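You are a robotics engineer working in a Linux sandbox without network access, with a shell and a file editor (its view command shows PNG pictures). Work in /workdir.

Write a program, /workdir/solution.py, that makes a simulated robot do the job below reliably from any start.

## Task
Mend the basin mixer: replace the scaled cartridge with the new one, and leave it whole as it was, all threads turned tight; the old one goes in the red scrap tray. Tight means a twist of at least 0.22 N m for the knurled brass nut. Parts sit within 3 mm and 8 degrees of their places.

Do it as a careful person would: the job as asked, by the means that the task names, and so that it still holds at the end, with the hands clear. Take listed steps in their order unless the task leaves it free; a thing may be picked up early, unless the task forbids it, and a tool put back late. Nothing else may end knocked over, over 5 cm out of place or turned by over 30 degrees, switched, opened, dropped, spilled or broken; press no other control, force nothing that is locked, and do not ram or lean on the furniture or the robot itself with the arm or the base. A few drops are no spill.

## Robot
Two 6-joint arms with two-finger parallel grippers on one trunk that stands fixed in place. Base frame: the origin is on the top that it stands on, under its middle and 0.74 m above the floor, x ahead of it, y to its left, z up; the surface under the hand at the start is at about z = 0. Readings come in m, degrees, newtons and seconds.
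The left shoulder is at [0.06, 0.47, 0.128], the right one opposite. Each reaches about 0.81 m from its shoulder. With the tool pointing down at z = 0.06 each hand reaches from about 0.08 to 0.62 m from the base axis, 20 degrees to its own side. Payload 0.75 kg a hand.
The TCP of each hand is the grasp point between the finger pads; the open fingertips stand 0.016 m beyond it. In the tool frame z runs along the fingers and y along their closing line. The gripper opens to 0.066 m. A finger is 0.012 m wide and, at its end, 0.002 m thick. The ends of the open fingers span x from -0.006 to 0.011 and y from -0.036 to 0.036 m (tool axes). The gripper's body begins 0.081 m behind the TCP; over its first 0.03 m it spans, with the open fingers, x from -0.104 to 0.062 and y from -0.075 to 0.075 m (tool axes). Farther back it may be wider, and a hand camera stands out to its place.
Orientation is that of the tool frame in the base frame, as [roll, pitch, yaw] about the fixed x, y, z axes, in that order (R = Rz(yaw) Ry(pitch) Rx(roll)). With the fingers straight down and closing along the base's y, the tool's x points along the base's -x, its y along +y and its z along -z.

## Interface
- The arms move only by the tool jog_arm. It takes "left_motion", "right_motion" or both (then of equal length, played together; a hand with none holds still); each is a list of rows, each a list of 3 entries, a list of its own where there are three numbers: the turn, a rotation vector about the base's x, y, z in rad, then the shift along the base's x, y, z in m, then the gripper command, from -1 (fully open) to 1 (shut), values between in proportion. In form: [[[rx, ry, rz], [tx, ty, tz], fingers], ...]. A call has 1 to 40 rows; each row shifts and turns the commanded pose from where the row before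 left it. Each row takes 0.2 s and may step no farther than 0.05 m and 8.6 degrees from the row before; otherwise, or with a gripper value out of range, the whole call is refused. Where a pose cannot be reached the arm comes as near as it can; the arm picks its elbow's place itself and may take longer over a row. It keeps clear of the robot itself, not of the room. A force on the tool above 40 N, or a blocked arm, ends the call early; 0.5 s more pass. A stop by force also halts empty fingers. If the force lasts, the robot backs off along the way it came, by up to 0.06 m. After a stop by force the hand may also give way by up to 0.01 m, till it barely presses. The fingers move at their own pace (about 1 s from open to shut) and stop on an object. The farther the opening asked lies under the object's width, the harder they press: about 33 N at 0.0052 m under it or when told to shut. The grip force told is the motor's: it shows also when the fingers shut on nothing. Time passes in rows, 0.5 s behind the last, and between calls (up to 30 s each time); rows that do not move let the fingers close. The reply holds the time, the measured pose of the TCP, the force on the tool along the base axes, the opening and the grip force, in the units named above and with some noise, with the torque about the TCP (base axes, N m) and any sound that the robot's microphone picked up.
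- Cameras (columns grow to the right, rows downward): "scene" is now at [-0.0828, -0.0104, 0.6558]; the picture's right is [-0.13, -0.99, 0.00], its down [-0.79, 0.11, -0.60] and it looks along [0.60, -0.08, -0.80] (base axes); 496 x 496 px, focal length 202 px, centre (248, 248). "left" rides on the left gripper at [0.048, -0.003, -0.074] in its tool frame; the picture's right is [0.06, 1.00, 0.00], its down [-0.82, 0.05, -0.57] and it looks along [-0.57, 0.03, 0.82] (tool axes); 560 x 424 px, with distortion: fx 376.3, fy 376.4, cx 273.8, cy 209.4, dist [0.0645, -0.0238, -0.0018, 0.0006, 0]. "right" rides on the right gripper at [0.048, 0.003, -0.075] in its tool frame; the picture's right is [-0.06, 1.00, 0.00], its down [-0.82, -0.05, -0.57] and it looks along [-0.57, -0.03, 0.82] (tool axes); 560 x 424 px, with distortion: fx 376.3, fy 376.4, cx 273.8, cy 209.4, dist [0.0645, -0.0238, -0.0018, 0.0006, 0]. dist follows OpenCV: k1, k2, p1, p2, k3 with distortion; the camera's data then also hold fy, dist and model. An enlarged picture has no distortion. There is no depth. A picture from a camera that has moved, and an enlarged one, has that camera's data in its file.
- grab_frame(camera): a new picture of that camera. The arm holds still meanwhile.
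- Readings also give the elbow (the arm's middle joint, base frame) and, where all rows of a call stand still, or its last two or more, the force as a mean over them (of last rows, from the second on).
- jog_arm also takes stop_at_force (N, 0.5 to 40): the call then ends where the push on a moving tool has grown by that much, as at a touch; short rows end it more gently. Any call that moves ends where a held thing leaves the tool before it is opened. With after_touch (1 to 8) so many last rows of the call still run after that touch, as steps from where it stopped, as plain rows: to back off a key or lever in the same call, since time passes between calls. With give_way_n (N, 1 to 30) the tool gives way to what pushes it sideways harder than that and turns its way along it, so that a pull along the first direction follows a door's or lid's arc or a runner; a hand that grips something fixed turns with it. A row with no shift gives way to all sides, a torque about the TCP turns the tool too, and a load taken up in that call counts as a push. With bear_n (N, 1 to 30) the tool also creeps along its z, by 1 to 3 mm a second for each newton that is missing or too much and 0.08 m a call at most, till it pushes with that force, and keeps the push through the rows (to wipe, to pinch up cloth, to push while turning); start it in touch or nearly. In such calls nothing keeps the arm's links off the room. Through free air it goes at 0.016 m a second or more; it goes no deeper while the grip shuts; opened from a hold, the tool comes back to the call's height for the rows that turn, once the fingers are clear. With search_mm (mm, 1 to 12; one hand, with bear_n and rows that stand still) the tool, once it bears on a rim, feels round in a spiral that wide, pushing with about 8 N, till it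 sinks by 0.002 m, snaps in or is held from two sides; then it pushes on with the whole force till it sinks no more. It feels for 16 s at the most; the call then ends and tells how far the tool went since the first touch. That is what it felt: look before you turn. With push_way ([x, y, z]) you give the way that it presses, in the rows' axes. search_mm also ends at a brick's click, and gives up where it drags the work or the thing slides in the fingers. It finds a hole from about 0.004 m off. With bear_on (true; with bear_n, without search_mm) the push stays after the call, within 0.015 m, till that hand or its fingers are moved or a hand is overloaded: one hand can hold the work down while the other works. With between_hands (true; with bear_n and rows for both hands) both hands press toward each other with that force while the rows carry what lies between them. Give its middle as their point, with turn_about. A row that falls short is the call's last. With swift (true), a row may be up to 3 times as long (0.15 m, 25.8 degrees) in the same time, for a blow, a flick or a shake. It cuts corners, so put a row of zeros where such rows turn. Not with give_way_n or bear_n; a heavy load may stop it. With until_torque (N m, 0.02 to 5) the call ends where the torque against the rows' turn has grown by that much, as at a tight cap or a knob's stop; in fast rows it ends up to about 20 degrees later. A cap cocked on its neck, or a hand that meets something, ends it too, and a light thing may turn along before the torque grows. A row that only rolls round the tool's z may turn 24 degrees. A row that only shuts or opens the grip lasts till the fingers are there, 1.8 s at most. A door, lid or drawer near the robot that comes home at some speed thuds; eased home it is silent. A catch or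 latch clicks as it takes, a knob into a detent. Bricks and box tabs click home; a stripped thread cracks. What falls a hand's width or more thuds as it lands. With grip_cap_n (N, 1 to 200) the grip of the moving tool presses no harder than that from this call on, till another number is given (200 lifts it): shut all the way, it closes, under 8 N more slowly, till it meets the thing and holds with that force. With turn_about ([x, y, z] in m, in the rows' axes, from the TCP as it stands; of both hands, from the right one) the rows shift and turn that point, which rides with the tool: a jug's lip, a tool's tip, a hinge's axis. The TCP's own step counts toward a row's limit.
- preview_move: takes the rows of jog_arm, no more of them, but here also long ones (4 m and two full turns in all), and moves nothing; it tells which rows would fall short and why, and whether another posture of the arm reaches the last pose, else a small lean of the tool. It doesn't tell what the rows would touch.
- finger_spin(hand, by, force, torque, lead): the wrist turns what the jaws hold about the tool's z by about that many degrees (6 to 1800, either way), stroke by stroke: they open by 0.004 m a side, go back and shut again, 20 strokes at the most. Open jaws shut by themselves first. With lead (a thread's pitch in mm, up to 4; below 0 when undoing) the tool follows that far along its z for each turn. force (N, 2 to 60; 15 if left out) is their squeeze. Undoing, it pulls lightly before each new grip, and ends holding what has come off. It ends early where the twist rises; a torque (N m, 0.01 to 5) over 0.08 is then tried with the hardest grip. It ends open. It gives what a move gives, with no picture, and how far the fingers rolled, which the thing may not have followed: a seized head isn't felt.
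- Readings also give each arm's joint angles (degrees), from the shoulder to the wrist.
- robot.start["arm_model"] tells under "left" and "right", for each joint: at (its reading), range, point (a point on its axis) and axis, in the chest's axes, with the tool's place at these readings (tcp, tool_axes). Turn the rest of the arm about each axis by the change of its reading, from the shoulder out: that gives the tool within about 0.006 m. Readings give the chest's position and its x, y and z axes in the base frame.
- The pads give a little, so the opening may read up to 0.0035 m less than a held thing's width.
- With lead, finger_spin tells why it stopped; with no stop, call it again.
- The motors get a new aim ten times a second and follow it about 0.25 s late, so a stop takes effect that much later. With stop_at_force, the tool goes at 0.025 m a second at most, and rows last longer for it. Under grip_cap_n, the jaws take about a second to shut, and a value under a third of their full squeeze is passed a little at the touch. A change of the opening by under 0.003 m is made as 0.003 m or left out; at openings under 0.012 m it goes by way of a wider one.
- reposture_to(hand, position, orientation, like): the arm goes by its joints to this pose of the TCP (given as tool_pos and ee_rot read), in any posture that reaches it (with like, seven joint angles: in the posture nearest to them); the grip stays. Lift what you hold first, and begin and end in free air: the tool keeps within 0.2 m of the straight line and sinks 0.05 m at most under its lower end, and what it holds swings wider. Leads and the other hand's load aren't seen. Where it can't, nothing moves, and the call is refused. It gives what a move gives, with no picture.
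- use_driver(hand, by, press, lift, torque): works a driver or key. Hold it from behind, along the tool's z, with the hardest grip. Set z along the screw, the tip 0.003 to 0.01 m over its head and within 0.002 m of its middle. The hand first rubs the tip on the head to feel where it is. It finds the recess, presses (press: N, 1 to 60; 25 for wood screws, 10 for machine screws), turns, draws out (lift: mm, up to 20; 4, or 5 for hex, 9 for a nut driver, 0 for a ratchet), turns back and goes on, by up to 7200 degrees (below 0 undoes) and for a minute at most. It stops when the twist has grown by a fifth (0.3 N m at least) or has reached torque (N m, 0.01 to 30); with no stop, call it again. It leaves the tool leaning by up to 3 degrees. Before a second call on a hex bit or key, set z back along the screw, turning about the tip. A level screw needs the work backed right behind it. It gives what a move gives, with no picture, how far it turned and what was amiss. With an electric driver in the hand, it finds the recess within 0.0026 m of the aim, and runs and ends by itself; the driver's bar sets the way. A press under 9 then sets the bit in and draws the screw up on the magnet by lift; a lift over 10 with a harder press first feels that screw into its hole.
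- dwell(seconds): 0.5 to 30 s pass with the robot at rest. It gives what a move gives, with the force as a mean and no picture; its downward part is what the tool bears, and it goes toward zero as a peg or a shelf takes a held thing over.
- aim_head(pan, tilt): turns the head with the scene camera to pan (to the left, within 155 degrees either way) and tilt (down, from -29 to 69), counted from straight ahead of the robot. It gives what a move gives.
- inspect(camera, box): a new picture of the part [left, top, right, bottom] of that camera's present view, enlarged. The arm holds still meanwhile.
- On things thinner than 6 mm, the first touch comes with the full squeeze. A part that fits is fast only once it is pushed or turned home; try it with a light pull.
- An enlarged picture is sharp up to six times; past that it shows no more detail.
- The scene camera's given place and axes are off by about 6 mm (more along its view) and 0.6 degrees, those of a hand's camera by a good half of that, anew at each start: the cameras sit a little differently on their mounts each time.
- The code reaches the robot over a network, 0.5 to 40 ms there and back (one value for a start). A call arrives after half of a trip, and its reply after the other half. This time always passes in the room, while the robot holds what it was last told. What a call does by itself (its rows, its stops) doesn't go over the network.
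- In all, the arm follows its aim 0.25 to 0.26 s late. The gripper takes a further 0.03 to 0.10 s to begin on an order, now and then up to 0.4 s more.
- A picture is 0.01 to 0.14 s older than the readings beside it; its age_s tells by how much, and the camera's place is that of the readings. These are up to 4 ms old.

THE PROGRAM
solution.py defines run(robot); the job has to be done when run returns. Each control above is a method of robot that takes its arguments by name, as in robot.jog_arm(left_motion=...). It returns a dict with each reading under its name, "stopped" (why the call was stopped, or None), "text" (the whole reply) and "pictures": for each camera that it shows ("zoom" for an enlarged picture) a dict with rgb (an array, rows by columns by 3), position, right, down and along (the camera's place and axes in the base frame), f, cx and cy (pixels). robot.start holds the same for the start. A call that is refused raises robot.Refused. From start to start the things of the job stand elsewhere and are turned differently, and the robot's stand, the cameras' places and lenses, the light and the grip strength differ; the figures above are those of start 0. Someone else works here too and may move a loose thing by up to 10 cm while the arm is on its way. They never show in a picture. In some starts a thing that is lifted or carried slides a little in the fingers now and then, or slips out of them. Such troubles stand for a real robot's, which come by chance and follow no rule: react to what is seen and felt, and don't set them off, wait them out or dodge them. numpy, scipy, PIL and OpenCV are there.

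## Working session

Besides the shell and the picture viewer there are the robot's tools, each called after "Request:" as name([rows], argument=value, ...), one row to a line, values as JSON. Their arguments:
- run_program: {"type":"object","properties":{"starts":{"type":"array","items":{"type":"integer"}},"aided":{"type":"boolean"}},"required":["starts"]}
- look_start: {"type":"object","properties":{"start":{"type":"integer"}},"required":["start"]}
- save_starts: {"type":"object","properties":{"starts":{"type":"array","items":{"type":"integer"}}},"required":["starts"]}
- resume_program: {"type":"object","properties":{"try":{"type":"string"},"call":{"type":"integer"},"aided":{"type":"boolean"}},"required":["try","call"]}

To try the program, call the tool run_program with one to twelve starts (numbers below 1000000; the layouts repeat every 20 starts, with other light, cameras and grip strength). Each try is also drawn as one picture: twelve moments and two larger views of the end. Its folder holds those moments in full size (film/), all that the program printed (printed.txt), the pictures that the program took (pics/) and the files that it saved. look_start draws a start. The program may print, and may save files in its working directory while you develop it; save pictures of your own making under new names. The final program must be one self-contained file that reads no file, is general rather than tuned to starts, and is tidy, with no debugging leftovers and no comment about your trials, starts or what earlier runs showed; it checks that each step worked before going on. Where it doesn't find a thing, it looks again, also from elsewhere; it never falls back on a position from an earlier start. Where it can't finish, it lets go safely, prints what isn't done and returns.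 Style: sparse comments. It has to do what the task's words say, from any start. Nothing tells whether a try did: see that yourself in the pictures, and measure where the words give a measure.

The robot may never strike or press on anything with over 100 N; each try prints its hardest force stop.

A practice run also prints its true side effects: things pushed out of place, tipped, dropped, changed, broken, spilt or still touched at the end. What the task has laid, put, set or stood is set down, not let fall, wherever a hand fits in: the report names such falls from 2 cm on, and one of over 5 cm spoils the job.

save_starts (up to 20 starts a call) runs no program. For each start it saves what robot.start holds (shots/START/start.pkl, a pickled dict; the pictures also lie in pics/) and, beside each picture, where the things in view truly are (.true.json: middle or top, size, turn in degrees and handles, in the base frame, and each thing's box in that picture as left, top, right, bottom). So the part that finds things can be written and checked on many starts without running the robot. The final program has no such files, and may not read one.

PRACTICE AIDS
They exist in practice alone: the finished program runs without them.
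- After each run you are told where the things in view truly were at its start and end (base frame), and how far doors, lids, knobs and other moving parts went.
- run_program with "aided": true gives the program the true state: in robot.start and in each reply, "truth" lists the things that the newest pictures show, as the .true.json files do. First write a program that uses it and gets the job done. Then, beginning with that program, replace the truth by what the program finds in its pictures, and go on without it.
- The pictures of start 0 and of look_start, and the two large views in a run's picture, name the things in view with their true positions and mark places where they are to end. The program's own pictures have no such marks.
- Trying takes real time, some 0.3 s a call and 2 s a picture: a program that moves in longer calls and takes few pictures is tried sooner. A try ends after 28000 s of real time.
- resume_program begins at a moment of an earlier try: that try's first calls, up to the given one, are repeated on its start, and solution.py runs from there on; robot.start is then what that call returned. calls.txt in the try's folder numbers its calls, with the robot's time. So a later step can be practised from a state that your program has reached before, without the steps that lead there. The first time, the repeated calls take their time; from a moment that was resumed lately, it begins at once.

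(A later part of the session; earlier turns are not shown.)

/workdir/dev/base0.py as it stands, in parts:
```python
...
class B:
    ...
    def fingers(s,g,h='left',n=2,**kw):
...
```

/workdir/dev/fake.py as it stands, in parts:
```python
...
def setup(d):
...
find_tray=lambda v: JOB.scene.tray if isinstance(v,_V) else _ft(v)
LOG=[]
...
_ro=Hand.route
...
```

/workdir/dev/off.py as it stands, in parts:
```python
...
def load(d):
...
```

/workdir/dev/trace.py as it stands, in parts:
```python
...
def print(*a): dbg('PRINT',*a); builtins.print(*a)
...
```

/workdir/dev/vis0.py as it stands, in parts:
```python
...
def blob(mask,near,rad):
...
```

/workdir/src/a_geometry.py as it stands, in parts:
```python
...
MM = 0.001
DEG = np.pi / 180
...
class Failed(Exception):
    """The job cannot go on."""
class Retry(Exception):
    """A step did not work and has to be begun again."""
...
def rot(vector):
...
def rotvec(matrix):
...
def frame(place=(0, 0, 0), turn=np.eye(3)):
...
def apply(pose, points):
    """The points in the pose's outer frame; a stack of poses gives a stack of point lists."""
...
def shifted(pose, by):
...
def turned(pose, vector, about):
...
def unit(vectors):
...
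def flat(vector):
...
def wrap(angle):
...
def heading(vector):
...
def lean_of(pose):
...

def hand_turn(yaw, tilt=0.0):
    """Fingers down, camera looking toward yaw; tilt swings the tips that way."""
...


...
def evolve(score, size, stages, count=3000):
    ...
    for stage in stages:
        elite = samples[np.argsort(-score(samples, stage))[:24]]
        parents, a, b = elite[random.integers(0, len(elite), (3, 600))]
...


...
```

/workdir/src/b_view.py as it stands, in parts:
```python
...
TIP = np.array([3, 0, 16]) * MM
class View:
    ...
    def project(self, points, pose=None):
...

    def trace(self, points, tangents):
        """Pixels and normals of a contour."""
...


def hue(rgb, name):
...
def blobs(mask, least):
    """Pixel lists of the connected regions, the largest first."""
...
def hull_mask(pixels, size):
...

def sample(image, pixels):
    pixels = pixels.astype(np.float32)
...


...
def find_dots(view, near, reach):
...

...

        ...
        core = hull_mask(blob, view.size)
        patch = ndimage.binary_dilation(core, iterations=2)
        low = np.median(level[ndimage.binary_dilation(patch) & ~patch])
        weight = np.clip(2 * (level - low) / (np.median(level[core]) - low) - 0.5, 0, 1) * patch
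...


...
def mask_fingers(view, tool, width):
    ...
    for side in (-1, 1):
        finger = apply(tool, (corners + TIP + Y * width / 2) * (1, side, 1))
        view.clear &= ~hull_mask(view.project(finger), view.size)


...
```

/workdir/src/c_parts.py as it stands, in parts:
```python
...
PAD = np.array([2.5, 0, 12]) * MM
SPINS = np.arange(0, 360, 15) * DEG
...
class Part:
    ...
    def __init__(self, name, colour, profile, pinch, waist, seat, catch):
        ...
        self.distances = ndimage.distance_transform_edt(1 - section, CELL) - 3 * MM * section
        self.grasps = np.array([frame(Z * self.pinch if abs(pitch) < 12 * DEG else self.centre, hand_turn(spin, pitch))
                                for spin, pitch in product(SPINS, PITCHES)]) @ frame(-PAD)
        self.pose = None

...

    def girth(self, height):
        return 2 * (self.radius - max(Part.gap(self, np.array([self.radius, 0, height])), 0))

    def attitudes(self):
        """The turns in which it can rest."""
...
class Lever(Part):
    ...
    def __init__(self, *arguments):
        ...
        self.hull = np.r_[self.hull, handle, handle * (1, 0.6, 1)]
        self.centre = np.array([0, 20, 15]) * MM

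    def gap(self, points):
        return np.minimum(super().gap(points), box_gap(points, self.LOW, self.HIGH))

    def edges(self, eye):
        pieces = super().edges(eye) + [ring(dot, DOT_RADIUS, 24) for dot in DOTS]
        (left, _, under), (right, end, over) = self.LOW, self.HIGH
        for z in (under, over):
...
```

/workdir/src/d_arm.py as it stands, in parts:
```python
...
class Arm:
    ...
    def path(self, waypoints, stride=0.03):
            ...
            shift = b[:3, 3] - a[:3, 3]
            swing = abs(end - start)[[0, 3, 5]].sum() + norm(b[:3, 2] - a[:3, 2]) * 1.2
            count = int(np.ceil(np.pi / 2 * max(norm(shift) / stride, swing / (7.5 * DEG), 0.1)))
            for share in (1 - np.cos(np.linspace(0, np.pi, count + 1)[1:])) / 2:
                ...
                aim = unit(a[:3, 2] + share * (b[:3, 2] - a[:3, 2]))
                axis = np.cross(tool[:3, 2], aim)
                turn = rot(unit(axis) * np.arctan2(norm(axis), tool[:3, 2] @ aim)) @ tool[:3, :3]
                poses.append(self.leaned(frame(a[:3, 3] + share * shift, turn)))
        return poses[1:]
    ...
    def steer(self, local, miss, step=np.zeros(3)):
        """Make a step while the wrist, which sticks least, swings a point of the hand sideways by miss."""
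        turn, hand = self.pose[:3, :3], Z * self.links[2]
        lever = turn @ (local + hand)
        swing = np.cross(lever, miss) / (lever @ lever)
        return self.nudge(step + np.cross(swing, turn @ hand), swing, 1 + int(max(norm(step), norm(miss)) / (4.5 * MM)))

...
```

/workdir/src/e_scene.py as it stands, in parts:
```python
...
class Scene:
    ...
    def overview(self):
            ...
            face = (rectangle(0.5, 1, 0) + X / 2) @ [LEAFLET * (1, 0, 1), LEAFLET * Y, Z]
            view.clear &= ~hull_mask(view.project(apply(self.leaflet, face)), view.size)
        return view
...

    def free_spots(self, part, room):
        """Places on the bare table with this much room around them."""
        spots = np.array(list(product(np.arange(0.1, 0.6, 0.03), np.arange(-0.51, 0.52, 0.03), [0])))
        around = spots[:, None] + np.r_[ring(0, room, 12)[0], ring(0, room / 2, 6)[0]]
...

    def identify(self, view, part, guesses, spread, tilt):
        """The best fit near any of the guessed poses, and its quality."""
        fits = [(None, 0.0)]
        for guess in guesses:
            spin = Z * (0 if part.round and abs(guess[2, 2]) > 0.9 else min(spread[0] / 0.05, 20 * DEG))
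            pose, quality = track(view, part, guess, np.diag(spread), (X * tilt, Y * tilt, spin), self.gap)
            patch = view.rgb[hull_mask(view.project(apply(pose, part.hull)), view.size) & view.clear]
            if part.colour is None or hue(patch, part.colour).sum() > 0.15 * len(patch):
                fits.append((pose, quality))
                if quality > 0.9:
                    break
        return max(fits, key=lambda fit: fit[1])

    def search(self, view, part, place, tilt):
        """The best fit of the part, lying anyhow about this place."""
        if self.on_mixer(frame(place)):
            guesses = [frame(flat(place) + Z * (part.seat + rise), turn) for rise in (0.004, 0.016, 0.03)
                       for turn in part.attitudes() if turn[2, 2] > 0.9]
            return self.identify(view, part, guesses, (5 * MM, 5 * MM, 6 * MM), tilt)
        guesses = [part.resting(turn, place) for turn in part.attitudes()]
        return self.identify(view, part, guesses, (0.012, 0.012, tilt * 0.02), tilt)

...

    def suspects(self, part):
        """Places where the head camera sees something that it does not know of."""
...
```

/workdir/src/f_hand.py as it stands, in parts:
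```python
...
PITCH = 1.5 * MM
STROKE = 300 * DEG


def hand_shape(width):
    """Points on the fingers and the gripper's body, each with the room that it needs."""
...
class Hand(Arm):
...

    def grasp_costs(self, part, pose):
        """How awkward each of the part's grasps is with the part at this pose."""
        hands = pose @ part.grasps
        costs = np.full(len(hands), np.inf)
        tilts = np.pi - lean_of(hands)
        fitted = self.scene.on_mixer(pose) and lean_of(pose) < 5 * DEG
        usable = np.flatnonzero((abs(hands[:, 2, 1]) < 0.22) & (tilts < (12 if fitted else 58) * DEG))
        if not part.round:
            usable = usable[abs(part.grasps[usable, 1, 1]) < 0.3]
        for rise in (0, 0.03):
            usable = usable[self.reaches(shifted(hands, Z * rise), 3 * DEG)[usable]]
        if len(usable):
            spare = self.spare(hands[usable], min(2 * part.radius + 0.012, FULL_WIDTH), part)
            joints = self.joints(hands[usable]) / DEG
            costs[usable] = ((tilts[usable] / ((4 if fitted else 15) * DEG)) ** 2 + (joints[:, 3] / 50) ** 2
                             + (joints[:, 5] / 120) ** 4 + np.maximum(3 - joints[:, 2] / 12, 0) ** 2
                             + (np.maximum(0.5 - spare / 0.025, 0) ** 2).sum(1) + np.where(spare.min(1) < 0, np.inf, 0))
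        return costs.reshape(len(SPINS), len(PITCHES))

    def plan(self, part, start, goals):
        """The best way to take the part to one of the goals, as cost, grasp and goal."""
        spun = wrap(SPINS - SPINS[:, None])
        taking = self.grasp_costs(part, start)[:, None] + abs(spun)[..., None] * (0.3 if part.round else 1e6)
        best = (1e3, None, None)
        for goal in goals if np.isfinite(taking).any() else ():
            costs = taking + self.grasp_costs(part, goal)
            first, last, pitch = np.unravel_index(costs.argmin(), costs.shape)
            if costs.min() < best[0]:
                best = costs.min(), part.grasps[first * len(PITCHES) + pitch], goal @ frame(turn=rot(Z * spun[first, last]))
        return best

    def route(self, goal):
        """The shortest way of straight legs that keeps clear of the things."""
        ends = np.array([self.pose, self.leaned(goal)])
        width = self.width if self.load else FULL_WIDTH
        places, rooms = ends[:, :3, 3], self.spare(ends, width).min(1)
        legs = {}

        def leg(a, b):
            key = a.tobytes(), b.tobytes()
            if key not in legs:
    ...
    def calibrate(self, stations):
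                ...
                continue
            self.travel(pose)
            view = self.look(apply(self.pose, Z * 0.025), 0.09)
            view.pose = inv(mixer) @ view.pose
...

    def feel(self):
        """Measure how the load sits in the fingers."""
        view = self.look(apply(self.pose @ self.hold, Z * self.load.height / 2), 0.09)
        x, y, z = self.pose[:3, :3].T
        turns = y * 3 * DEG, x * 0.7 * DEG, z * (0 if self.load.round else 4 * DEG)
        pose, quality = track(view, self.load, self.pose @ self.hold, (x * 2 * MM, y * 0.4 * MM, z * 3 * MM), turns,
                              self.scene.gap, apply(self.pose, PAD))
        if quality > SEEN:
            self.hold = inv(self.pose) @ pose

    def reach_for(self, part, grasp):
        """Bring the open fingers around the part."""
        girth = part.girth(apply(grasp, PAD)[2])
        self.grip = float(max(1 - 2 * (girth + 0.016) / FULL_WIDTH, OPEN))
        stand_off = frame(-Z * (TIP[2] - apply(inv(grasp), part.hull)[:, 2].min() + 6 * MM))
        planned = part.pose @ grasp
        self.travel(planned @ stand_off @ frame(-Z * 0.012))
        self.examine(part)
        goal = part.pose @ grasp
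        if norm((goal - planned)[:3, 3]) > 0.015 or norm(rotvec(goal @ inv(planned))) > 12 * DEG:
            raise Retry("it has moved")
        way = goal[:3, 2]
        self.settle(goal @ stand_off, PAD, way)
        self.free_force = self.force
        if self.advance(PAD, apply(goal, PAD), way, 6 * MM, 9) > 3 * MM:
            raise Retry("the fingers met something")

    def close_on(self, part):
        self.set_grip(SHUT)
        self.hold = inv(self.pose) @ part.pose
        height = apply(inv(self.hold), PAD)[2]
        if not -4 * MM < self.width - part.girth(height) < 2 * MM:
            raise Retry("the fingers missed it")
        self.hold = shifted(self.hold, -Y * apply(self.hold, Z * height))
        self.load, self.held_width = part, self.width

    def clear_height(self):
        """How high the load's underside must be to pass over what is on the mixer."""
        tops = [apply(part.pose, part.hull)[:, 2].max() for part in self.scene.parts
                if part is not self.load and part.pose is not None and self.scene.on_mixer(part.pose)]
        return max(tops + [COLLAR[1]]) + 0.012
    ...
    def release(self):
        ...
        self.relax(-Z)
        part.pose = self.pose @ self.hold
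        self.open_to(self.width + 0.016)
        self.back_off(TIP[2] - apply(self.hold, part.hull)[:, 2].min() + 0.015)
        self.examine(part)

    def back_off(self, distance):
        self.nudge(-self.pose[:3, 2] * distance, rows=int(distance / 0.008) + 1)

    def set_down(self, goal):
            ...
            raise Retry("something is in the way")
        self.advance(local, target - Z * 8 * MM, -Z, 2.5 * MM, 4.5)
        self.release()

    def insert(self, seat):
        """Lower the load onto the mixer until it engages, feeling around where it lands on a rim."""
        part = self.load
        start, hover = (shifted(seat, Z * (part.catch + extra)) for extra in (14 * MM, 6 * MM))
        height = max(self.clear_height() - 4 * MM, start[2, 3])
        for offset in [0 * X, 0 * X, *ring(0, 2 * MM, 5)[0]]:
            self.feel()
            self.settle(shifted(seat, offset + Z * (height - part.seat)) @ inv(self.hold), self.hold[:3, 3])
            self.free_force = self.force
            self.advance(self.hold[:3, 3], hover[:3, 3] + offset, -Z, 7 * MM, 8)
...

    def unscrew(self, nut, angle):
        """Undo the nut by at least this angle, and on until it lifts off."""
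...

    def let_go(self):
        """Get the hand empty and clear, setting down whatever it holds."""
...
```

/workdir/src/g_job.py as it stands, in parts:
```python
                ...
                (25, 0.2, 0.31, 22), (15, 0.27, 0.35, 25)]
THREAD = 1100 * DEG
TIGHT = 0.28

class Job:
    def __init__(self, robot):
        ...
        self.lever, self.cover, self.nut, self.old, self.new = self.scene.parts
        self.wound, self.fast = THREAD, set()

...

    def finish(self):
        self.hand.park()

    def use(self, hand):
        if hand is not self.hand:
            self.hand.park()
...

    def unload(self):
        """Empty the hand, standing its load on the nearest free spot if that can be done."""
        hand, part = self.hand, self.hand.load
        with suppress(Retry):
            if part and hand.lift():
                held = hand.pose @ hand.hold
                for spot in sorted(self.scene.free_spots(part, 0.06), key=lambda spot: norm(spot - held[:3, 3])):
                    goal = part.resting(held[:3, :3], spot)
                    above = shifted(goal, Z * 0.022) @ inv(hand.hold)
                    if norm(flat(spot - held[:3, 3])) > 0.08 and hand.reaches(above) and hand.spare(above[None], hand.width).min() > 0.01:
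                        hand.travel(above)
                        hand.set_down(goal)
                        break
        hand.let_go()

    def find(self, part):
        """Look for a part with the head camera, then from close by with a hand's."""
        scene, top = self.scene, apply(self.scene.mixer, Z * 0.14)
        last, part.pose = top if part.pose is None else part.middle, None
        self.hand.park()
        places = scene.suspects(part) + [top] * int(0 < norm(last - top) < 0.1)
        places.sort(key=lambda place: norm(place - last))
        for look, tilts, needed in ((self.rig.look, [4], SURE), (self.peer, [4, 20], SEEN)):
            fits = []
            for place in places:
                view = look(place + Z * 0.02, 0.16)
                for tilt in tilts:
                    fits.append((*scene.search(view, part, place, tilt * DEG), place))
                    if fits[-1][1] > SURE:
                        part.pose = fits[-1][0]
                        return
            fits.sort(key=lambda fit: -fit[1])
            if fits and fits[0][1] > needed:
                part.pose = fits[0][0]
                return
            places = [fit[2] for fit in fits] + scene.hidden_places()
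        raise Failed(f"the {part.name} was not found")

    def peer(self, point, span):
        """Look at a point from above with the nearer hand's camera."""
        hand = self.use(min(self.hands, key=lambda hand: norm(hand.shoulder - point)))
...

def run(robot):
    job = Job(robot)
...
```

```bash
cd /workdir && python3 - <<'E'
import re
def sub(f,a,b):
    s=open(f).read(); assert s.count(a)==1,(f,a,s.count(a)); open(f,'w').write(s.replace(a,b))
def between(f,a,z,b):
    s=open(f).read(); i=s.index(a); j=s.index(z,i); open(f,'w').write(s[:i]+b+s[j:])
open('dev/ed.py','w').write('''def sub(f,a,b):
    f='/workdir/src/'+f+'.py' if '/' not in f else f
    s=open(f).read(); assert s.count(a)==1,(f,a,s.count(a)); open(f,'w').write(s.replace(a,b))
def between(f,a,z,b):
    f='/workdir/src/'+f+'.py' if '/' not in f else f
    s=open(f).read(); i=s.index(a); j=s.index(z,i) if z else len(s); open(f,'w').write(s[:i]+b+s[j:])
''')
exec(open('dev/ed.py').read())

sub('a_geometry','''        elite = samples[np.argsort(-score(samples, stage))[:24]]''','''        samples = samples.clip(-3.5, 3.5)
        elite = samples[np.argsort(-score(samples, stage))[:24]]''')
sub('a_geometry','''def hand_turn(''','''def swing(a, b):
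    """The shortest turn that takes direction a to b."""
    axis = np.cross(a, b)
    return unit(axis) * np.arctan2(norm(axis), a @ b)


def hand_turn(''')
sub('d_arm','''                axis = np.cross(tool[:3, 2], aim)
                turn = rot(unit(axis) * np.arctan2(norm(axis), tool[:3, 2] @ aim)) @ tool[:3, :3]
''','''                turn = rot(swing(tool[:3, 2], aim)) @ tool[:3, :3]
''')
sub('d_arm','''            swing = abs(end - start)[[0, 3, 5]].sum() + norm(b[:3, 2] - a[:3, 2]) * 1.2
            count = int(np.ceil(np.pi / 2 * max(norm(shift) / stride, swing / (7.5 * DEG), 0.1)))''','''            angle = abs(end - start)[[0, 3, 5]].sum() + norm(b[:3, 2] - a[:3, 2]) * 1.2
            count = int(np.ceil(np.pi / 2 * max(norm(shift) / stride, angle / (7.5 * DEG), 0.1)))''')
sub('d_arm','''        turn, hand = self.pose[:3, :3], Z * self.links[2]
        lever = turn @ (local + hand)
        swing = np.cross(lever, miss) / (lever @ lever)
        return self.nudge(step + np.cross(swing, turn @ hand), swing, 1 + int(max(norm(step), norm(miss)) / (4.5 * MM)))''',
'''        hand = self.pose[:3, 2] * self.links[2]
        lever = hand + self.pose[:3, :3] @ local
        turn = np.cross(lever, miss) / (lever @ lever)
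        return self.nudge(step + np.cross(turn, hand), turn, 1 + int(max(norm(step), norm(miss)) / (4.5 * MM)))''')

sub('b_view','''def sample(image''','''def grown(mask, pixels):
    return ndimage.binary_dilation(mask, iterations=pixels)


def sample(image''')
sub('b_view','''        patch = ndimage.binary_dilation(core, iterations=2)
        low = np.median(level[ndimage.binary_dilation(patch) & ~patch])''','''        patch = grown(core, 2)
        low = np.median(level[grown(patch, 1) & ~patch])''')
sub('b_view','''    def trace(self, points, tangents):''','''    def covers(self, pose, points):
        """The pixels within the convex outline of these points."""
        return hull_mask(self.project(apply(pose, points)), self.size)

    def trace(self, points, tangents):''')
sub('b_view','''        finger = apply(tool, (corners + TIP + Y * width / 2) * (1, side, 1))
        view.clear &= ~hull_mask(view.project(finger), view.size)''','''        view.clear &= ~view.covers(tool, (corners + TIP + Y * width / 2) * (1, side, 1))''')

sub('c_parts','''        self.grasps = np.array([frame(Z * self.pinch if abs(pitch) < 12 * DEG else self.centre, hand_turn(spin, pitch))
                                for spin, pitch in product(SPINS, PITCHES)]) @ frame(-PAD)
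''','''        self.grasps = np.array([[frame(Z * self.pinch if abs(pitch) < 12 * DEG else self.centre, hand_turn(spin, pitch))
                                 for pitch in PITCHES] for spin in SPINS]) @ frame(-PAD)
        self.spun = wrap(SPINS - SPINS[:, None])
        self.spin_costs = 0.3 * abs(self.spun)
''')
between('c_parts','    def girth(','    def attitudes','''    def span(self, grasp):
        """Where the grasp's closing line enters and leaves the part."""
        steps = np.arange(-0.04, 0.04, CELL)
        solid = steps[self.gap(apply(grasp, PAD + Y * steps[:, None])) < 0]
        return solid[[0, -1]] if len(solid) else steps[[0, -1]]

''')
sub('c_parts','''        self.centre = np.array([0, 20, 15]) * MM
''','''        self.centre = np.array([0, 20, 15]) * MM
        across = abs(np.sin(SPINS)) < 0.55
        by_handle = [[frame(np.array([0, 34, 18.5]) * MM, rot(X * side * 90 * DEG) @ rot(Y * pitch)) @ frame(-PAD)
                      for pitch in PITCHES] for side in (-1, 1)]
        self.grasps = np.r_[self.grasps[across], by_handle]
        self.spun = np.zeros((len(self.grasps),) * 2)
        self.spin_costs = np.where(np.eye(len(self.grasps)), np.r_[30 * abs(np.sin(SPINS[across])), 0, 0], np.inf)
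''')

between('e_scene','    def identify(','    def search(','''    def identify(self, view, part, guesses, spread, tilt):
        """The best fit near any of the guessed poses, and its quality."""
        fits = [(None, 0.0)]
        for guess in guesses:
            spin = Z * (0 if part.round and abs(guess[2, 2]) > 0.9 else min(spread[0] / 0.05, 20 * DEG))
            pose, quality = track(view, part, guess, np.diag(spread), (X * tilt, Y * tilt, spin), self.gap)
            if self.plausible(view, part, pose):
                fits.append((pose, quality))
                if quality > 0.9:
                    break
        return max(fits, key=lambda fit: fit[1])

    def plausible(self, view, part, pose):
        """Whether a fit has the part's colour and is not that of another part."""
        patch = view.rgb[view.covers(pose, part.hull) & view.clear]
        if part.colour and hue(patch, part.colour).sum() < max(0.15 * len(patch), hue(patch, "blue").sum(), 1):
            return False
        others = [other.middle for other in self.parts if other is not part and other.pose is not None]
        return self.on_mixer(pose) or all(norm(apply(pose, part.centre) - middle) > 0.022 for middle in others)

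''')
between('e_scene','    def suspects(',None,'''    def suspects(self):
        """Places where the head camera sees something that it does not know of."""
        view, first = self.overview(), self.first_view
        self.tray = find_tray(view)
        known = grown(hue(first.rgb, "red"), 3) & hue(view.rgb, "grey")
        if self.tray is not None:
            known &= ~view.covers(self.tray, rectangle(*TRAY))
        odd = (abs(view.rgb - first.rgb).max(2) > 0.2) & ~known & ~grown(hue(view.rgb, "red"), 1)
        odd |= hue(view.rgb, "blue") & view.clear
        for part in self.parts:
            if part.pose is not None:
                odd &= ~grown(view.covers(part.pose, part.hull), 3)
        places = [place for blob in blobs(ndimage.binary_closing(odd, None, 2), 15)[:12]
                  for place in self.grounds(view, blob.mean(0))]
        return [place for place in places if min(norm(place - shoulder) for shoulder in self.shoulders) < 0.8]

    def hidden_places(self):
        """Places that the mixer or the tray hides from the head camera."""
        view = self.first_view
        hiding = apply(self.mixer, [(0, 0, 0.09), (0, 0, 0.13), (0, 0, 0.17), (0, 0.06, 0.09), (0, 0.11, 0.09)])
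        places = [place for pixel in view.project(hiding) for place in self.grounds(view, pixel)]
        return places + [apply(self.tray, (x, 0, TRAY_FLOOR)) for x in (-0.025, 0.025) if self.tray is not None]
''')
sub('e_scene','''view.clear &= ~hull_mask(view.project(apply(self.leaflet, face)), view.size)''','''view.clear &= ~view.covers(self.leaflet, face)''')

between('f_hand','    def grasp_costs(','    def route(','''    def grasp_costs(self, part, pose):
        """How awkward each of the part's grasps is with the part at this pose."""
        hands = (pose @ part.grasps).reshape(-1, 4, 4)
        costs = np.full(len(hands), np.inf)
        tilts = np.pi - lean_of(hands)
        fitted = self.scene.on_mixer(pose) and lean_of(pose) < 5 * DEG
        usable = np.flatnonzero(tilts < (12 if fitted else 58) * DEG)
        slants = abs(hands[:, 2, 1]) * part.round
        usable = usable[slants[usable] < 0.45]
        for rise in (0, 0.03):
            usable = usable[self.reaches(shifted(hands, Z * rise), 3 * DEG)[usable]]
        if len(usable):
            spare = self.spare(hands[usable], min(np.ptp(part.span(inv(pose) @ hands[usable[-1]])) + 0.012, FULL_WIDTH), part)
            joints = self.joints(hands[usable]) / DEG
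            costs[usable] = ((tilts[usable] / ((4 if fitted else 15) * DEG)) ** 2 + (slants[usable] / 0.15) ** 2
                             + (joints[:, 3] / 50) ** 2 + (joints[:, 5] / 120) ** 4
                             + np.maximum(3 - joints[:, 2] / 12, 0) ** 2
                             + np.where(spare < 0, np.inf, np.maximum(0.5 - spare / 0.025, 0) ** 2).sum(1))
        return costs.reshape(-1, len(PITCHES))

    def plan(self, part, start, goals):
        """The best way to take the part to one of the goals, as cost, grasp and goal.

        A part that is upside down cannot be turned all the way: its goal is to stand on its rim.
        """
        taking = self.grasp_costs(part, start)[:, None] + part.spin_costs[..., None]
        best = (1e3, None, None)
        for goal in goals if np.isfinite(taking).any() else ():
            placing = self.grasp_costs(part, goal)
            for short in (-17, 17) if lean_of(start) > INVERTED else (0,):
                costs = taking + np.roll(placing, short, 1)
                first, last, pitch = np.unravel_index(costs.argmin(), costs.shape)
                if costs.min() < best[0]:
                    grasp, end = part.grasps[first, pitch], goal @ frame(turn=rot(Z * part.spun[first, last]))
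                    if short:
                        turn = rot(-grasp[:3, 1] * short * (PITCHES[0] - PITCHES[1]))
                        rim = part.hull[np.argmin(part.hull @ turn[2])]
                        end = end @ frame(flat(rim) - turn @ rim, turn)
                    best = costs.min(), grasp, end
        return best

''')
sub('f_hand','''STROKE = 300 * DEG
''','''STROKE = 300 * DEG
THREAD = 1100 * DEG
INVERTED = 115 * DEG
''')
between('f_hand','    def feel(','    def clear_height','''    def feel(self):
        """Measure how the load sits in the fingers."""
        view = self.look(apply(self.pose @ self.hold, Z * self.load.height / 2), 0.09)
        x, y, z = self.pose[:3, :3].T
        shifts = np.array([x * 2, y * 0.4, z * 3]) * MM
        turns = np.array([x * 0.7, y * 3, z * (0 if self.load.round else 4)]) * DEG
        needed = SEEN
        for spread in (1, 3):
            pose, quality = track(view, self.load, self.pose @ self.hold, shifts * spread ** 0.5, turns * spread,
                                  self.scene.gap, apply(self.pose, PAD))
            if quality > needed:
                self.hold, needed = inv(self.pose) @ pose, quality
            if quality > SURE:
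                break

    def sees_tray(self, spot):
        view = self.look()
        area = view.covers(frame(spot), np.r_[ring(0, 0.028)[0], ring(Z * 0.022, 0.028)[0]]) & view.clear
        patch = view.rgb[area & ~grown(view.covers(self.pose @ self.hold, self.load.hull), 5)]
        return hue(patch, "red").sum() > max(10 * hue(patch, "grey").sum(), 0.3 * len(patch))

    def reach_for(self, part, grasp):
        """Bring the open fingers around the part."""
        self.grip = float(max(1 - 2 * (np.ptp(part.span(grasp)) + 0.016) / FULL_WIDTH, OPEN))
        stand_off = frame(-Z * min(TIP[2] - apply(inv(grasp), part.hull)[:, 2].min() + 6 * MM, 0.045))
        planned = part.pose @ grasp
        self.travel(planned @ stand_off @ frame(-Z * 0.012))
        self.examine(part)
        goal = part.pose @ grasp
        if norm((goal - planned)[:3, 3]) > 0.015 or norm(rotvec(goal @ inv(planned))) > 12 * DEG:
            raise Retry("it has moved")
        way = goal[:3, 2]
        self.settle(goal @ stand_off, PAD, way)
        self.free_force = self.force
        if self.advance(PAD, apply(goal, PAD), way, 6 * MM, 9) > 3 * MM:
            raise Retry("the fingers met something")

    def close_on(self, part):
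        self.set_grip(SHUT)
        span = part.span(inv(part.pose) @ self.pose)
        if not -4 * MM < self.width - np.ptp(span) < 2 * MM:
            raise Retry("the fingers missed it")
        self.hold = shifted(inv(self.pose) @ part.pose, -Y * span.mean())
        self.load, self.held_width = part, self.width

''')
sub('f_hand','''        part.pose = self.pose @ self.hold
        self.open_to(self.width + 0.016)
''','''        part.pose = self.pose @ self.hold
        if 8 * DEG < lean_of(part.pose) < 50 * DEG:
            rim = min(apply(part.pose, part.hull), key=lambda point: point[2])
            level = turned(part.pose, swing(part.pose[:3, 2], Z), rim)
            part.pose = shifted(level, Z * (rim[2] - level[2, 3]))
        self.open_to(self.width + 0.016)
''')
sub('f_hand','''        self.advance(local, target - Z * 8 * MM, -Z, 2.5 * MM, 4.5)
        self.release()
''','''        self.advance(local, target - Z * 8 * MM, -Z, 2.5 * MM, 4.5)

    def tip_over(self):
        """Roll the load over the rim that it stands on, so that it pivots upright in the fingers."""
        held = self.pose @ self.hold
        rim = min(apply(held, self.load.hull), key=lambda point: point[2])
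        turns = [turned(np.eye(4), swing(held[:3, 2], Z) * share, rim) for share in np.linspace(0, 1, 25)]
        turns = [turn for turn in turns if apply(turn @ held, self.load.hull)[:, 2].min() > rim[2] - 1.5 * MM]
        arc = np.array([apply(turn @ self.pose, PAD) for turn in turns])
        self.send([(0 * Z, step) for step in (-Z * 3 * MM, *np.diff(arc, axis=0))])
        self.hold = inv(self.pose) @ shifted(turns[-1] @ held, flat(apply(self.pose, PAD) - arc[-1]))
''')
between('f_hand','    def unscrew(','    def let_go','''    def unscrew(self, nut):
        """Undo the nut as far as it was wound on, and on until it lifts off."""
        for _ in range(10):
            if nut.wound == 0:
                if self.lift(12):
                    return
                self.relax(Z)
            self.regrip(nut, -1)
            rise = PITCH * min(STROKE, nut.wound) / (2 * np.pi)
            self.roll(-STROKE, -rise)
            nut.pose = turned(shifted(nut.pose, Z * rise), Z * STROKE, nut.middle)
            nut.wound = max(nut.wound - STROKE, 0)
            self.hold = inv(self.pose) @ nut.pose
        raise Retry("it does not come off")

    def tighten(self, nut):
        """Screw the nut down, in smaller turns toward the end; gives the twist that it took."""
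        most, idle = 0.0, []
        for _ in range(8):
            self.regrip(nut, 1)
            self.load = None
            bearing = 0.0
            while self.joints(self.order)[5] < STROKE / 2 - DEG and most < 0.42 and bearing < 30 * DEG:
                twist = self.twist - np.median(idle or self.twist)
                most = max(most, twist)
                step = (2.5 if twist > 0.12 else 60 if nut.wound < THREAD - 130 * DEG else 6) * DEG
                step = min(step, STROKE / 2 - self.joints(self.order)[5])
                bearing = bearing + step if twist > 0.12 else 0.0
                if most < 0.42:
                    nut.wound = min(nut.wound + step, THREAD)
                    self.roll(step, PITCH * step / (2 * np.pi))
                    idle += [self.twist] * (not bearing)
            if most >= 0.42 or bearing >= 30 * DEG:
                break
        self.roll(self.joints(self.reading)[5] - self.joints(self.order)[5])
        self.open_to(2 * nut.radius + 0.014)
        self.back_off(0.03)
        self.roll(-self.joints(self.reading)[5], stride=23 * DEG)
        nut.pose = self.scene.seat(nut)
        self.examine(nut)
        return most

''')
sub('f_hand','''            self.travel(pose)
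            view = self.look(apply(self.pose, Z * 0.025), 0.09)''','''            with suppress(Retry):
                self.travel(pose)
            view = self.look(apply(self.pose, Z * 0.025), 0.09)''')

sub('g_job','''THREAD = 1100 * DEG
''','')
sub('g_job','''        self.wound, self.fast = THREAD, set()''','''        self.nut.wound = THREAD
        self.fast, self.sighting = set(), None''')
sub('g_job','''    def finish(self):
        self.hand.park()
''','''    def finish(self):
        self.find(self.old)
        self.repeat(self.scrap, self.is_scrapped, self.old)
        self.hand.park()
''')
between('g_job','    def unload(','def run(robot)','''    def unload(self):
        """Empty the hand, standing its load on the nearest free spot if that can be done."""
        hand, part = self.hand, self.hand.load
        with suppress(Retry):
            if part and hand.lift():
                held = hand.pose @ hand.hold
                spots = sorted(self.scene.free_spots(part), key=lambda spot: norm(spot - held[:3, 3]))
                for spot in (spot for spot in spots if norm(flat(spot - held[:3, 3])) > 0.08):
                    goal = part.resting(held[:3, :3], spot)
                    above = shifted(goal, Z * 0.022) @ inv(hand.hold)
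                    if hand.reaches(above) and hand.spare(above[None], hand.width).min() > 0.01:
                        hand.travel(above)
                        hand.set_down(goal)
                        hand.release()
                        break
        hand.let_go()

    def find(self, part):
        """Look for a part with the head camera, then from close by with a hand's."""
        scene, top = self.scene, apply(self.scene.mixer, Z * 0.14)
        doubted = part.pose is not None and part.pose is self.sighting
        last, part.pose = top if part.pose is None else part.middle, None
        self.hand.park()
        places = scene.suspects() + [top] * int(0 < norm(last - top) < 0.12)
        places.sort(key=lambda place: norm(place - last))
        for look, tilts, sure, needed in ((self.rig.look, [4], SURE + doubted, 1), (self.peer, [4, 15], SURE, SEEN)):
            fits = [(None, 0.0, None)]
            for place in places:
                view = look(place + Z * 0.02, 0.16)
                for tilt in tilts:
                    if fits[0][1] < sure:
                        fits.append((*scene.search(view, part, place, tilt * DEG), place))
                        fits.sort(key=lambda fit: -fit[1])
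                if fits[0][1] >= sure:
                    break
            if fits[0][1] >= min(sure, needed + doubted * (look != self.peer)):
                self.sighting = part.pose = fits[0][0]
                return
            places = [fit[2] for fit in fits if fit[2] is not None] + scene.hidden_places()
        raise Failed(f"the {part.name} was not found")

    def peer(self, point, span):
        """Look at a point from above with the nearer hand's camera."""
        hand = self.use(min(self.hands, key=lambda hand: norm(hand.shoulder - point)))
        yaw = heading(point - hand.shoulder)
        with suppress(Retry):
            hand.travel(frame(flat(point) + rot(Z * yaw) @ (-0.08, 0, 0.24), hand_turn(yaw)))
        return hand.look(point, span)

    def lay_aside(self, part):
        mixer, shoulder = self.scene.mixer[:3, 3], flat(self.fitter.shoulder)
        anchor = mixer + unit(shoulder - mixer) * 0.13
        spots = [spot for spot in self.scene.free_spots(part) if norm(spot - shoulder) > 0.22]
        spots.sort(key=lambda spot: norm(spot - anchor))
        self.move(part, ([part.resting(self.scene.mixer[:3, :3], spot)] for spot in spots), [self.fitter])

    def scrap(self, part):
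        for point in ring(self.scene.mixer[:3, 3], 0.17, 6)[0][::-1]:
            if self.scene.tray is None and point[0] > 0.12:
                self.scene.tray = find_tray(self.peer(point, 0.6))
        if self.scene.tray is None:
            raise Failed("the tray was not found")
        spots = apply(self.scene.tray, [(x, 0, TRAY_FLOOR) for x in (0, -0.02, 0.02)])
        self.move(part, [[frame(spot) for spot in spots]], self.hands)

    def fit(self, part):
        if not self.is_engaged(part) or part is self.cover or part in self.fast:
            self.move(part, [[self.scene.seat(part)]], [self.fitter])
        elif part is self.nut:
            turn = part.pose[:3, :3].T @ hand_turn(heading(part.middle - self.fitter.shoulder))
            self.use(self.fitter).reach_for(part, frame(Z * part.pinch, turn) @ frame(-PAD * Z))
            if self.fitter.tighten(part) > TIGHT:
                self.fast.add(part)
        else:
            self.use(self.fitter).press(part)
            self.fast.add(part)

    def best_plan(self, part, start, goals, hands):
        return min(((*hand.plan(part, start, goals), hand) for hand in hands), key=lambda plan: plan[0])

    def move(self, part, choices, hands):
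        """Take the part to the first choice of goals that can be reached, or else a stage nearer."""
        inverted = lean_of(part.pose) > INVERTED
        for goals in choices:
            _, grasp, goal, hand = self.best_plan(part, part.pose, goals, hands)
            if grasp is not None and not (inverted and goals[0][2, 3] > 0):
                break
        else:
            _, grasp, goal, hand = self.stopover(part, goals, hands)
        self.take(self.use(hand), part, grasp)
        if self.scene.on_mixer(goal):
            hand.travel(shifted(goal, Z * (hand.clear_height() + 9 * MM - part.seat)) @ inv(hand.hold))
            hand.insert(goal)
            if part in (self.new, self.lever) and hand.push_home(PAD, 20 if part is self.lever else 10):
                self.fast.add(part)
        else:
            if self.scene.in_tray(goal[:3, 3]):
                hand.travel(shifted(goal, Z * 0.05) @ inv(hand.hold))
                if not hand.sees_tray(goal[:3, 3]):
                    hand.park()
                    self.scene.tray = find_tray(self.scene.overview())
                    raise Retry("the tray has moved")
            hand.travel(shifted(goal, Z * 0.022) @ inv(hand.hold))
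            hand.set_down(goal)
            if inverted:
                hand.tip_over()
        hand.release()

    def take(self, hand, part, grasp):
        hand.reach_for(part, grasp)
        hand.close_on(part)
        self.fast.discard(part)
        if part is self.nut and self.is_engaged(part):
            hand.unscrew(part)
        elif not hand.lift():
            raise Retry("it is stuck")

    def stopover(self, part, goals, hands):
        """A plan that stands the part where it can be taken on to a goal, or at least rights it."""
        spots = sorted(self.scene.free_spots(part),
                       key=lambda spot: norm(spot - flat(part.middle)) + norm(spot - flat(goals[0][:3, 3])))
        yaws = [0] if part.round else range(0, 360, 60)
        sideways = not part.round and abs(part.pose[2, 0]) > 0.8
        lean = rot(-Y * 35 * DEG * np.sign(part.pose[2, 0]) * sideways)
        plans = []
        for rank, spot in enumerate(spots[:80]):
            turns = [rot(Z * yaw * DEG) @ self.scene.mixer[:3, :3] for yaw in yaws]
            onward = min(self.best_plan(part, part.resting(turns[0], spot), goals, hands)[0], 100)
            if onward < 100 or lean_of(part.pose) > 20 * DEG:
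                stops = [part.resting(turn @ lean, spot) for turn in turns]
                cost, *plan = self.best_plan(part, part.pose, stops, self.hands)
                if plan[0] is not None:
                    plans.append((cost + onward + 0.1 * rank, *plan))
            if sum(plan[0] < 100 for plan in plans) == 10:
                break
        if not plans:
            raise Failed(f"the {part.name} is out of reach")
        return min(plans, key=lambda plan: plan[0])


''')
sub('e_scene','''    def free_spots(self, part, room):
        """Places on the bare table with this much room around them."""
''','''    def free_spots(self, part):
        """Places on the bare table with room for the part."""
        room = 0.055 if part.round else 0.08
''')
E
cat dev/fake.py; grep -h "fit_errors" runs/020_start12[1-9]/out.txt | awk '{print $1,$4,$5}' | tr '\n' ';' | cut -c1-1500
```

```text
# kinematic stand-in for planner tests
exec(open('/workdir/dev/off.py').read())
class KRobot:
    class Refused(Exception): pass
    def __init__(s,L):
        s.L=L; s.start=Fake(L).start; s.state=dict(s.start); s.calls=0; s.rows=0; s.job=None; s.worst=1; s.turn=0
    def jog_arm(s,**kw):
        s.calls+=1; st=dict(s.state,stopped=None)
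        for h in s.job.hands:
            rows=kw.get(h.side+'_motion')
            if not rows: continue
            if not hasattr(h,'cmd'): h.cmd=h.order.copy()
            for t,d,g in rows:
                assert norm(d)<=.05 and norm(t)<=24*DEG,(t,d); s.rows+=1
                h.cmd=frame(h.cmd[:3,3]+d,rot(t)@h.cmd[:3,:3])
                if g==1 and s.part.name=='nut' and s.job.scene.on_mixer(s.job.new.pose): s.turn-=t[2]
            p=h.chain(h.joints(h.cmd)+DROOP)[0]
            st[h.side+'_tool_pos']=p[:3,3]; st[h.side+'_ee_rot']=Rotation.from_matrix(p[:3,:3]).as_euler('xyz')/DEG
            w=(1-g)/2*FULL_WIDTH
            if g==1: w=h.held_width if h.load else s.part.girth(np.clip(apply(inv(s.part.pose)@p,PAD)[2],0,s.part.height))
            st[h.side+'_gripper_width']=w; st[h.side+'_wrist_force']=[0,0,0]; st[h.side+'_wrist_torque']=[0,0,np.clip((s.turn/DEG-1090)*.03,0,.55)*(g==1)]
        s.state=st; return st
def setup(d):
    global JOB
    L=load(d); r=KRobot(L); JOB=job=r.job=Job(r); sc=job.scene; V=list(views(L,'scene')); T={}
    for e in L:
        for t in e[3].get('truth',[]): T[t['name']]=np.r_[t.get('centre',t.get('top'))[:2],0]
    def survey():
        sc.mixer=find_mixer(V[1],T['chrome cover']); V[0].pose=job.rig.head=V[1].pose; sc.first_view=V[0]; sc.leaflet=find_leaflet(V[0]); sc.tray=find_tray(V[0])
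    sc.survey=survey
    def find(part,*a):
        if part.pose is None: part.pose=frame(T['new cartridge'])
    job.find=find
    return r,job
def _ex(s,part):
    if s.scene.on_mixer(part.pose): part.pose=s.scene.seat(part)
    else: part.pose=part.resting(part.pose[:3,:3],flat(part.middle)+Z*TRAY_FLOOR*s.scene.in_tray(part.middle))
Hand.examine=_ex; Hand.feel=lambda s:None
class _V: pose=np.eye(4)
Hand.look=lambda s,*a:(setattr(s,'looks',getattr(s,'looks',0)+1),_V())[1]; Hand.fit_errors=lambda *a:0
_sm=sight_mixer; sight_mixer=lambda v:isinstance(v,_V) or _sm(v); sight_fingers=lambda *a:False
_ft=find_tray
find_tray=lambda v: JOB.scene.tray if isinstance(v,_V) else _ft(v)
LOG=[]
_rf=Hand.reach_for
def rf(s,part,g):
    s.rig.robot.part=part; LOG.append(f'{s.side[0].upper()}:{part.name[:3]}({part.middle[0]:.2f},{part.middle[1]:.2f})t{180-lean_of(part.pose@g)/DEG:.0f}r{s.joints(part.pose@g)[5]/DEG:.0f}'); _rf(s,part,g)
Hand.reach_for=rf
_ro=Hand.route
def ro(s,goal):
    t=time.time(); P=_ro(s,goal); m=s.spare(np.array(P),s.width).min()
    if m<.003 or time.time()-t>2: LOG.append(f'[room {m*1e3:.0f} {time.time()-t:.1f}s]')
    return P
Hand.route=ro
if __name__=='__main__' and sys.argv[0].endswith('fake.py'):
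    D=sorted(glob.glob('runs/01[78]_*'))
    for i in map(int,sys.argv[1:]):
        r,job=setup(D[i]); LOG.clear(); t=time.time()
        try:
            for name,step in job.steps(): step()
        except (Failed,Retry) as e: LOG.append(f'FAILED {name} {e}')
        print(i,[h.looks for h in job.hands],r.calls,r.rows,f'{time.time()-t:.0f}s',' '.join(LOG))
[9] 1 1;[12] 2 2;[15] 3 3;[18] 4 4;[21] 4 5;[25] 1 1;[28] 1 2;[31] 2 3;[34] 3 4;[37] 4 5;[40] 5 6;[43] 6 7;[46] 7 8;[9] 1 1;[12] 2 2;[15] 3 3;[18] 4 4;[21] 4 5;[24] 4 6;[28] 1 1;[31] 2 2;[34] 3 3;[37] 4 4;[40] 5 5;[43] 6 6;[46] 7 7;[49] 8 8;[9] 1 1;[12] 2 2;[15] 3 3;[18] 4 4;[21] 4 5;[24] 4 6;[28] 1 1;[31] 2 2;[34] 3 3;[37] 4 4;[40] 5 5;[43] 6 6;[46] 7 7;[49] 8 8;[9] 0 1;[12] 1 2;[15] 2 3;[18] 3 4;[21] 4 5;[25] 1 1;[28] 2 2;[31] 3 3;[34] 4 4;[37] 5 5;[40] 6 6;[43] 7 7;[46] 8 8;[9] 1 1;[12] 2 2;[15] 3 3;[18] 4 4;[21] 4 5;[24] 4 6;[28] 1 1;[31] 2 2;[34] 3 3;[37] 4 4;[40] 5 5;[43] 6 6;[46] 7 7;[49] 8 8;[9] 0 1;[12] 1 2;[15] 2 3;[18] 3 4;[21] 4 5;[24] 4 6;[28] 1 1;[31] 2 2;[34] 3 3;[37] 4 4;[40] 5 5;[43] 6 6;[46] 7 7;[49] 8 8;[9] 1 1;[12] 2 2;[15] 3 3;[18] 4 4;[21] 4 5;[24] 4 6;[28] 1 1;[31] 2 2;[34] 3 3;[37] 4 4;[40] 5 5;[43] 6 6;[46] 7 7;[49] 8 8;[9] 0 1;[12] 1 2;[15] 2 3;[18] 3 4;[21] 4 5;[25] 1 1;[28] 2 2;[31] 3 3;[34] 4 4;[37] 5 5;[40] 6 6;[43] 7 7;[46] 8 8;[9] 0 1;[12] 1 2;[15] 2 3;[18] 3 4;[21] 3 5;[25] 1 1;[28] 2 2;[31] 3 3;[34] 4 4;[37] 5 5;[40] 6 6;[43] 7 7;[46] 8 8;
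```

```bash
cd /workdir && python3 - <<'E'
exec(open('dev/ed.py').read())
sub('f_hand','min(np.ptp(part.span(inv(pose) @ hands[usable[-1]])) + 0.012, FULL_WIDTH)','min(2 * part.radius + 0.011, FULL_WIDTH)')
between('g_job','        places.sort(key=lambda place: norm(place - last))','    def peer(','''        fits = self.sightings(part, sorted(places, key=lambda place: norm(place - last)), self.rig.look, [4])
        if doubted or not fits or fits[0][1] < SURE:
            fits = self.sightings(part, [place for *_, place in fits] + scene.hidden_places(), self.peer, [4, 15])
        if fits[0][1] < SEEN:
            raise Failed(f"the {part.name} was not found")
        self.sighting = part.pose = fits[0][0]

    def sightings(self, part, places, look, tilts):
        """The part's fits at one place after another until one is sure, the best first."""
        fits = []
        for place in places:
            view, best = look(place + Z * 0.02, 0.16), (None, 0.0)
            for tilt in tilts:
                best = max(best, self.scene.search(view, part, place, tilt * DEG), key=lambda fit: fit[1])
                if best[1] > SURE:
                    return [(*best, place)] + fits
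            fits.append((*best, place))
        return sorted(fits, key=lambda fit: -fit[1])

''')
sub('dev/fake.py',"s.part.girth(np.clip(apply(inv(s.part.pose)@p,PAD)[2],0,s.part.height))","np.ptp(s.part.span(inv(s.part.pose)@p))")
sub('dev/fake.py',"Hand.examine=_ex;","Hand.sees_tray=lambda *a:True; Hand.examine=_ex;")
E
cat > dev/fake2.py <<'E'
# planner test for awkward attitudes
import sys; sys.argv[0]='x'
exec(open('/workdir/dev/fake.py').read())
D=sorted(glob.glob('runs/01[78]_*')); rng=np.random.default_rng(int(sys.argv[1]))
_to=Hand.tip_over
def to(s):
    a=lean_of(s.pose@s.hold)/DEG; z=apply(s.pose@s.hold,s.load.hull)[:,2].min(); s.nudge(-Z*z); _to(s); LOG.append(f'tip {a:.0f}->{lean_of(s.pose@s.hold)/DEG:.0f} t{180-lean_of(s.pose)/DEG:.0f} padz {apply(s.pose,PAD)[2]*1e3:.0f}')
Hand.tip_over=to
_re=Hand.release
def re_(s): LOG.append(f'rel{lean_of(s.pose@s.hold)/DEG:.0f}'); _re(s)
Hand.release=re_
for k in range(int(sys.argv[2])):
    i=rng.integers(20); r,job=setup(D[i]); S=list(job.steps())
    for n,st in S[:4]: st()
    for part,lean in ((job.lever,180),(job.lever,90),(job.lever,270),(job.cover,180),(job.nut,180),(job.cover,90)):
        old=part.pose; part.pose=None
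        while 1:
            p=part.resting(rot(Z*rng.uniform(0,7))@rot(Y*lean*DEG)@rot(Z*rng.uniform(0,7)*part.round),flat(job.scene.mixer[:3,3]+old[:3,3])/2+flat(rng.normal(size=3))*.08)
            if job.scene.gap(apply(p,part.hull)+Z*.002).min()>0: break
        part.pose=p; LOG.clear(); t=time.time(); g=job.scene.gap(apply(p,part.hull)*(1,1,0)+Z*.035,part).min()
        try:
            for _ in range(4):
                if not job.scene.on_mixer(part.pose): job.move(part,[[job.scene.seat(part)]],[job.fitter])
        except (Failed,Retry) as e: LOG.append(f'FAILED {e} at {part.middle-job.scene.mixer[:3,3]}'); job.hand.load=None
        print(i,part.name,lean,f'gap{g*1e3:.0f} {time.time()-t:.0f}s',' '.join(LOG)); part.pose=old; job.hand.park()
E
(timeout 550 python3 dev/fake.py 0 14 10 > /tmp/f1.txt 2>&1 &) ; timeout 550 python3 dev/fake2.py 1 2; cat /tmp/f1.txt
```

```text
9 lever 180 gap11 3s L:lev(0.12,0.25)t55r156 tip 85->0 t40 padz 9 rel0 L:lev(0.40,0.33)t0r98 rel0
9 lever 90 gap1 10s FAILED the lever is out of reach at [-0.0058  0.0989  0.0189]
9 lever 270 gap7 2s L:lev(0.39,0.23)t30r-68 rel35 L:lev(0.39,0.33)t0r-20 rel0
9 cover 180 gap35 4s L:cov(0.12,0.13)t55r-143 tip 85->0 t40 padz 7 rel0 L:cov(0.13,0.15)t0r13 rel0
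9 nut 180 gap35 3s L:nut(0.32,0.27)t40r-29 tip 85->0 t55 padz 6 rel0 L:nut(0.34,0.27)t0r10 rel0
9 cover 90 gap16 2s L:cov(0.15,0.21)t50r135 rel0 L:cov(0.13,0.18)t0r14 [room -21 0.0s] rel0
10 lever 180 gap26 4s L:lev(0.08,0.16)t55r-145 [room -16 0.0s] tip 85->0 t40 padz 9 rel0 L:lev(0.10,0.24)t0r35 rel0
10 lever 90 gap35 5s L:lev(0.09,0.20)t30r7 rel35 L:lev(0.18,0.01)t0r-18 rel0
10 lever 270 gap35 2s L:lev(0.05,0.20)t25r20 rel35 L:lev(0.09,0.23)t0r33 rel0
10 cover 180 gap35 2s L:cov(0.17,0.31)t55r159 tip 85->0 t40 padz 6 rel0 L:cov(0.22,0.36)t0r-35 rel0
10 nut 180 gap11 4s L:nut(0.17,0.22)t40r38 tip 85->0 t55 padz 6 rel0 L:nut(0.22,0.00)t0r-41 [room -22 0.0s] rel0
10 cover 90 gap20 5s R:cov(0.15,0.26)t55r35 rel0 [room 1 0.2s] L:cov(0.16,0.03)t0r-62 rel0
0 [6, 8] 366 1363 4s L:lev(0.30,0.12)t10r-47 L:cov(0.30,0.10)t0r18 L:nut(0.30,0.10)t0r3 L:old(0.30,0.10)t5r-69 L:new(0.22,0.20)t0r60 L:nut(0.13,0.18)t0r-17 L:nut(0.30,0.10)t0r-0 L:cov(0.16,0.27)t0r11 L:lev(0.28,0.30)t10r-36 [room -3 0.0s]
14 [6, 8] 363 1382 4s R:lev(0.32,0.01)t0r60 R:cov(0.32,-0.01)t0r-15 R:nut(0.32,-0.01)t0r0 R:old(0.32,-0.01)t0r15 R:new(0.42,-0.12)t0r-1 R:nut(0.13,-0.24)t0r13 R:nut(0.32,-0.01)t0r-0 R:cov(0.19,0.03)t0r0 R:lev(0.16,-0.12)t0r72
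10 [5, 8] 362 1312 4s L:lev(0.25,0.17)t0r-59 L:cov(0.25,0.15)t0r-59 L:nut(0.25,0.15)t0r15 [room -15 0.4s] L:old(0.25,0.15)t0r1 [room -13 0.1s] L:new(0.32,0.22)t0r-58 L:nut(0.13,0.12)t0r-4 L:nut(0.25,0.15)t0r0 L:cov(0.28,0.33)t0r-92 L:lev(0.10,0.24)t0r-81 [room -2 0.0s]
```

```bash
cd /workdir && python3 - <<'E'
exec(open('dev/ed.py').read())
sub('dev/fake.py',"""    t=time.time(); P=_ro(s,goal); m=s.spare(np.array(P),s.width).min()
    if m<.003 or time.time()-t>2: LOG.append(f'[room {m*1e3:.0f} {time.time()-t:.1f}s]')""","""    t=time.time(); P=_ro(s,goal); M=s.spare(np.array(P),s.width); m=M.min(); k,j=np.unravel_index(M.argmin(),M.shape)
    if m<.003 or time.time()-t>2: LOG.append(f'[room {m*1e3:.0f} {k}/{len(P)} pt{j}/{M.shape[1]} load={bool(s.load)} {P[k][:3,3].round(3)} {time.time()-t:.1f}s]')""")
E
(timeout 550 python3 dev/fake.py 0 10 > /tmp/f1.txt 2>&1 &) ; timeout 550 python3 dev/fake2.py 1 2 | grep room; cat /tmp/f1.txt
```

```text
9 cover 90 gap16 2s L:cov(0.15,0.21)t50r135 rel0 L:cov(0.13,0.18)t0r14 [room -21 0/19 pt96/104 load=False [0.11  0.146 0.045] 0.0s] rel0
10 lever 180 gap26 4s L:lev(0.08,0.16)t55r-145 [room -16 2/53 pt60/104 load=False [0.129 0.12  0.041] 0.0s] tip 85->0 t40 padz 9 rel0 L:lev(0.10,0.24)t0r35 rel0
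10 nut 180 gap11 4s L:nut(0.17,0.22)t40r38 tip 85->0 t55 padz 6 rel0 L:nut(0.22,0.00)t0r-41 [room -22 0/45 pt101/104 load=False [ 0.182 -0.023  0.039] 0.0s] rel0
10 cover 90 gap20 5s R:cov(0.15,0.26)t55r35 rel0 [room 1 0/48 pt100/104 load=False [0.145 0.047 0.047] 0.2s] L:cov(0.16,0.03)t0r-62 rel0
0 [6, 8] 366 1363 4s L:lev(0.30,0.12)t10r-47 L:cov(0.30,0.10)t0r18 L:nut(0.30,0.10)t0r3 L:old(0.30,0.10)t5r-69 L:new(0.22,0.20)t0r60 L:nut(0.13,0.18)t0r-17 L:nut(0.30,0.10)t0r-0 L:cov(0.16,0.27)t0r11 L:lev(0.28,0.30)t10r-36 [room -3 0/28 pt7/104 load=False [0.3   0.103 0.191] 0.0s]
10 [5, 8] 362 1312 4s L:lev(0.25,0.17)t0r-59 L:cov(0.25,0.15)t0r-59 L:nut(0.25,0.15)t0r15 [room -15 36/37 pt60/140 load=True [0.13  0.12  0.042] 0.4s] L:old(0.25,0.15)t0r1 [room -13 0/16 pt60/104 load=False [0.131 0.12  0.044] 0.1s] L:new(0.32,0.22)t0r-58 L:nut(0.13,0.12)t0r-4 L:nut(0.25,0.15)t0r0 L:cov(0.28,0.33)t0r-92 L:lev(0.10,0.24)t0r-81 [room -2 0/26 pt7/104 load=False [0.258 0.149 0.191] 0.0s]
```

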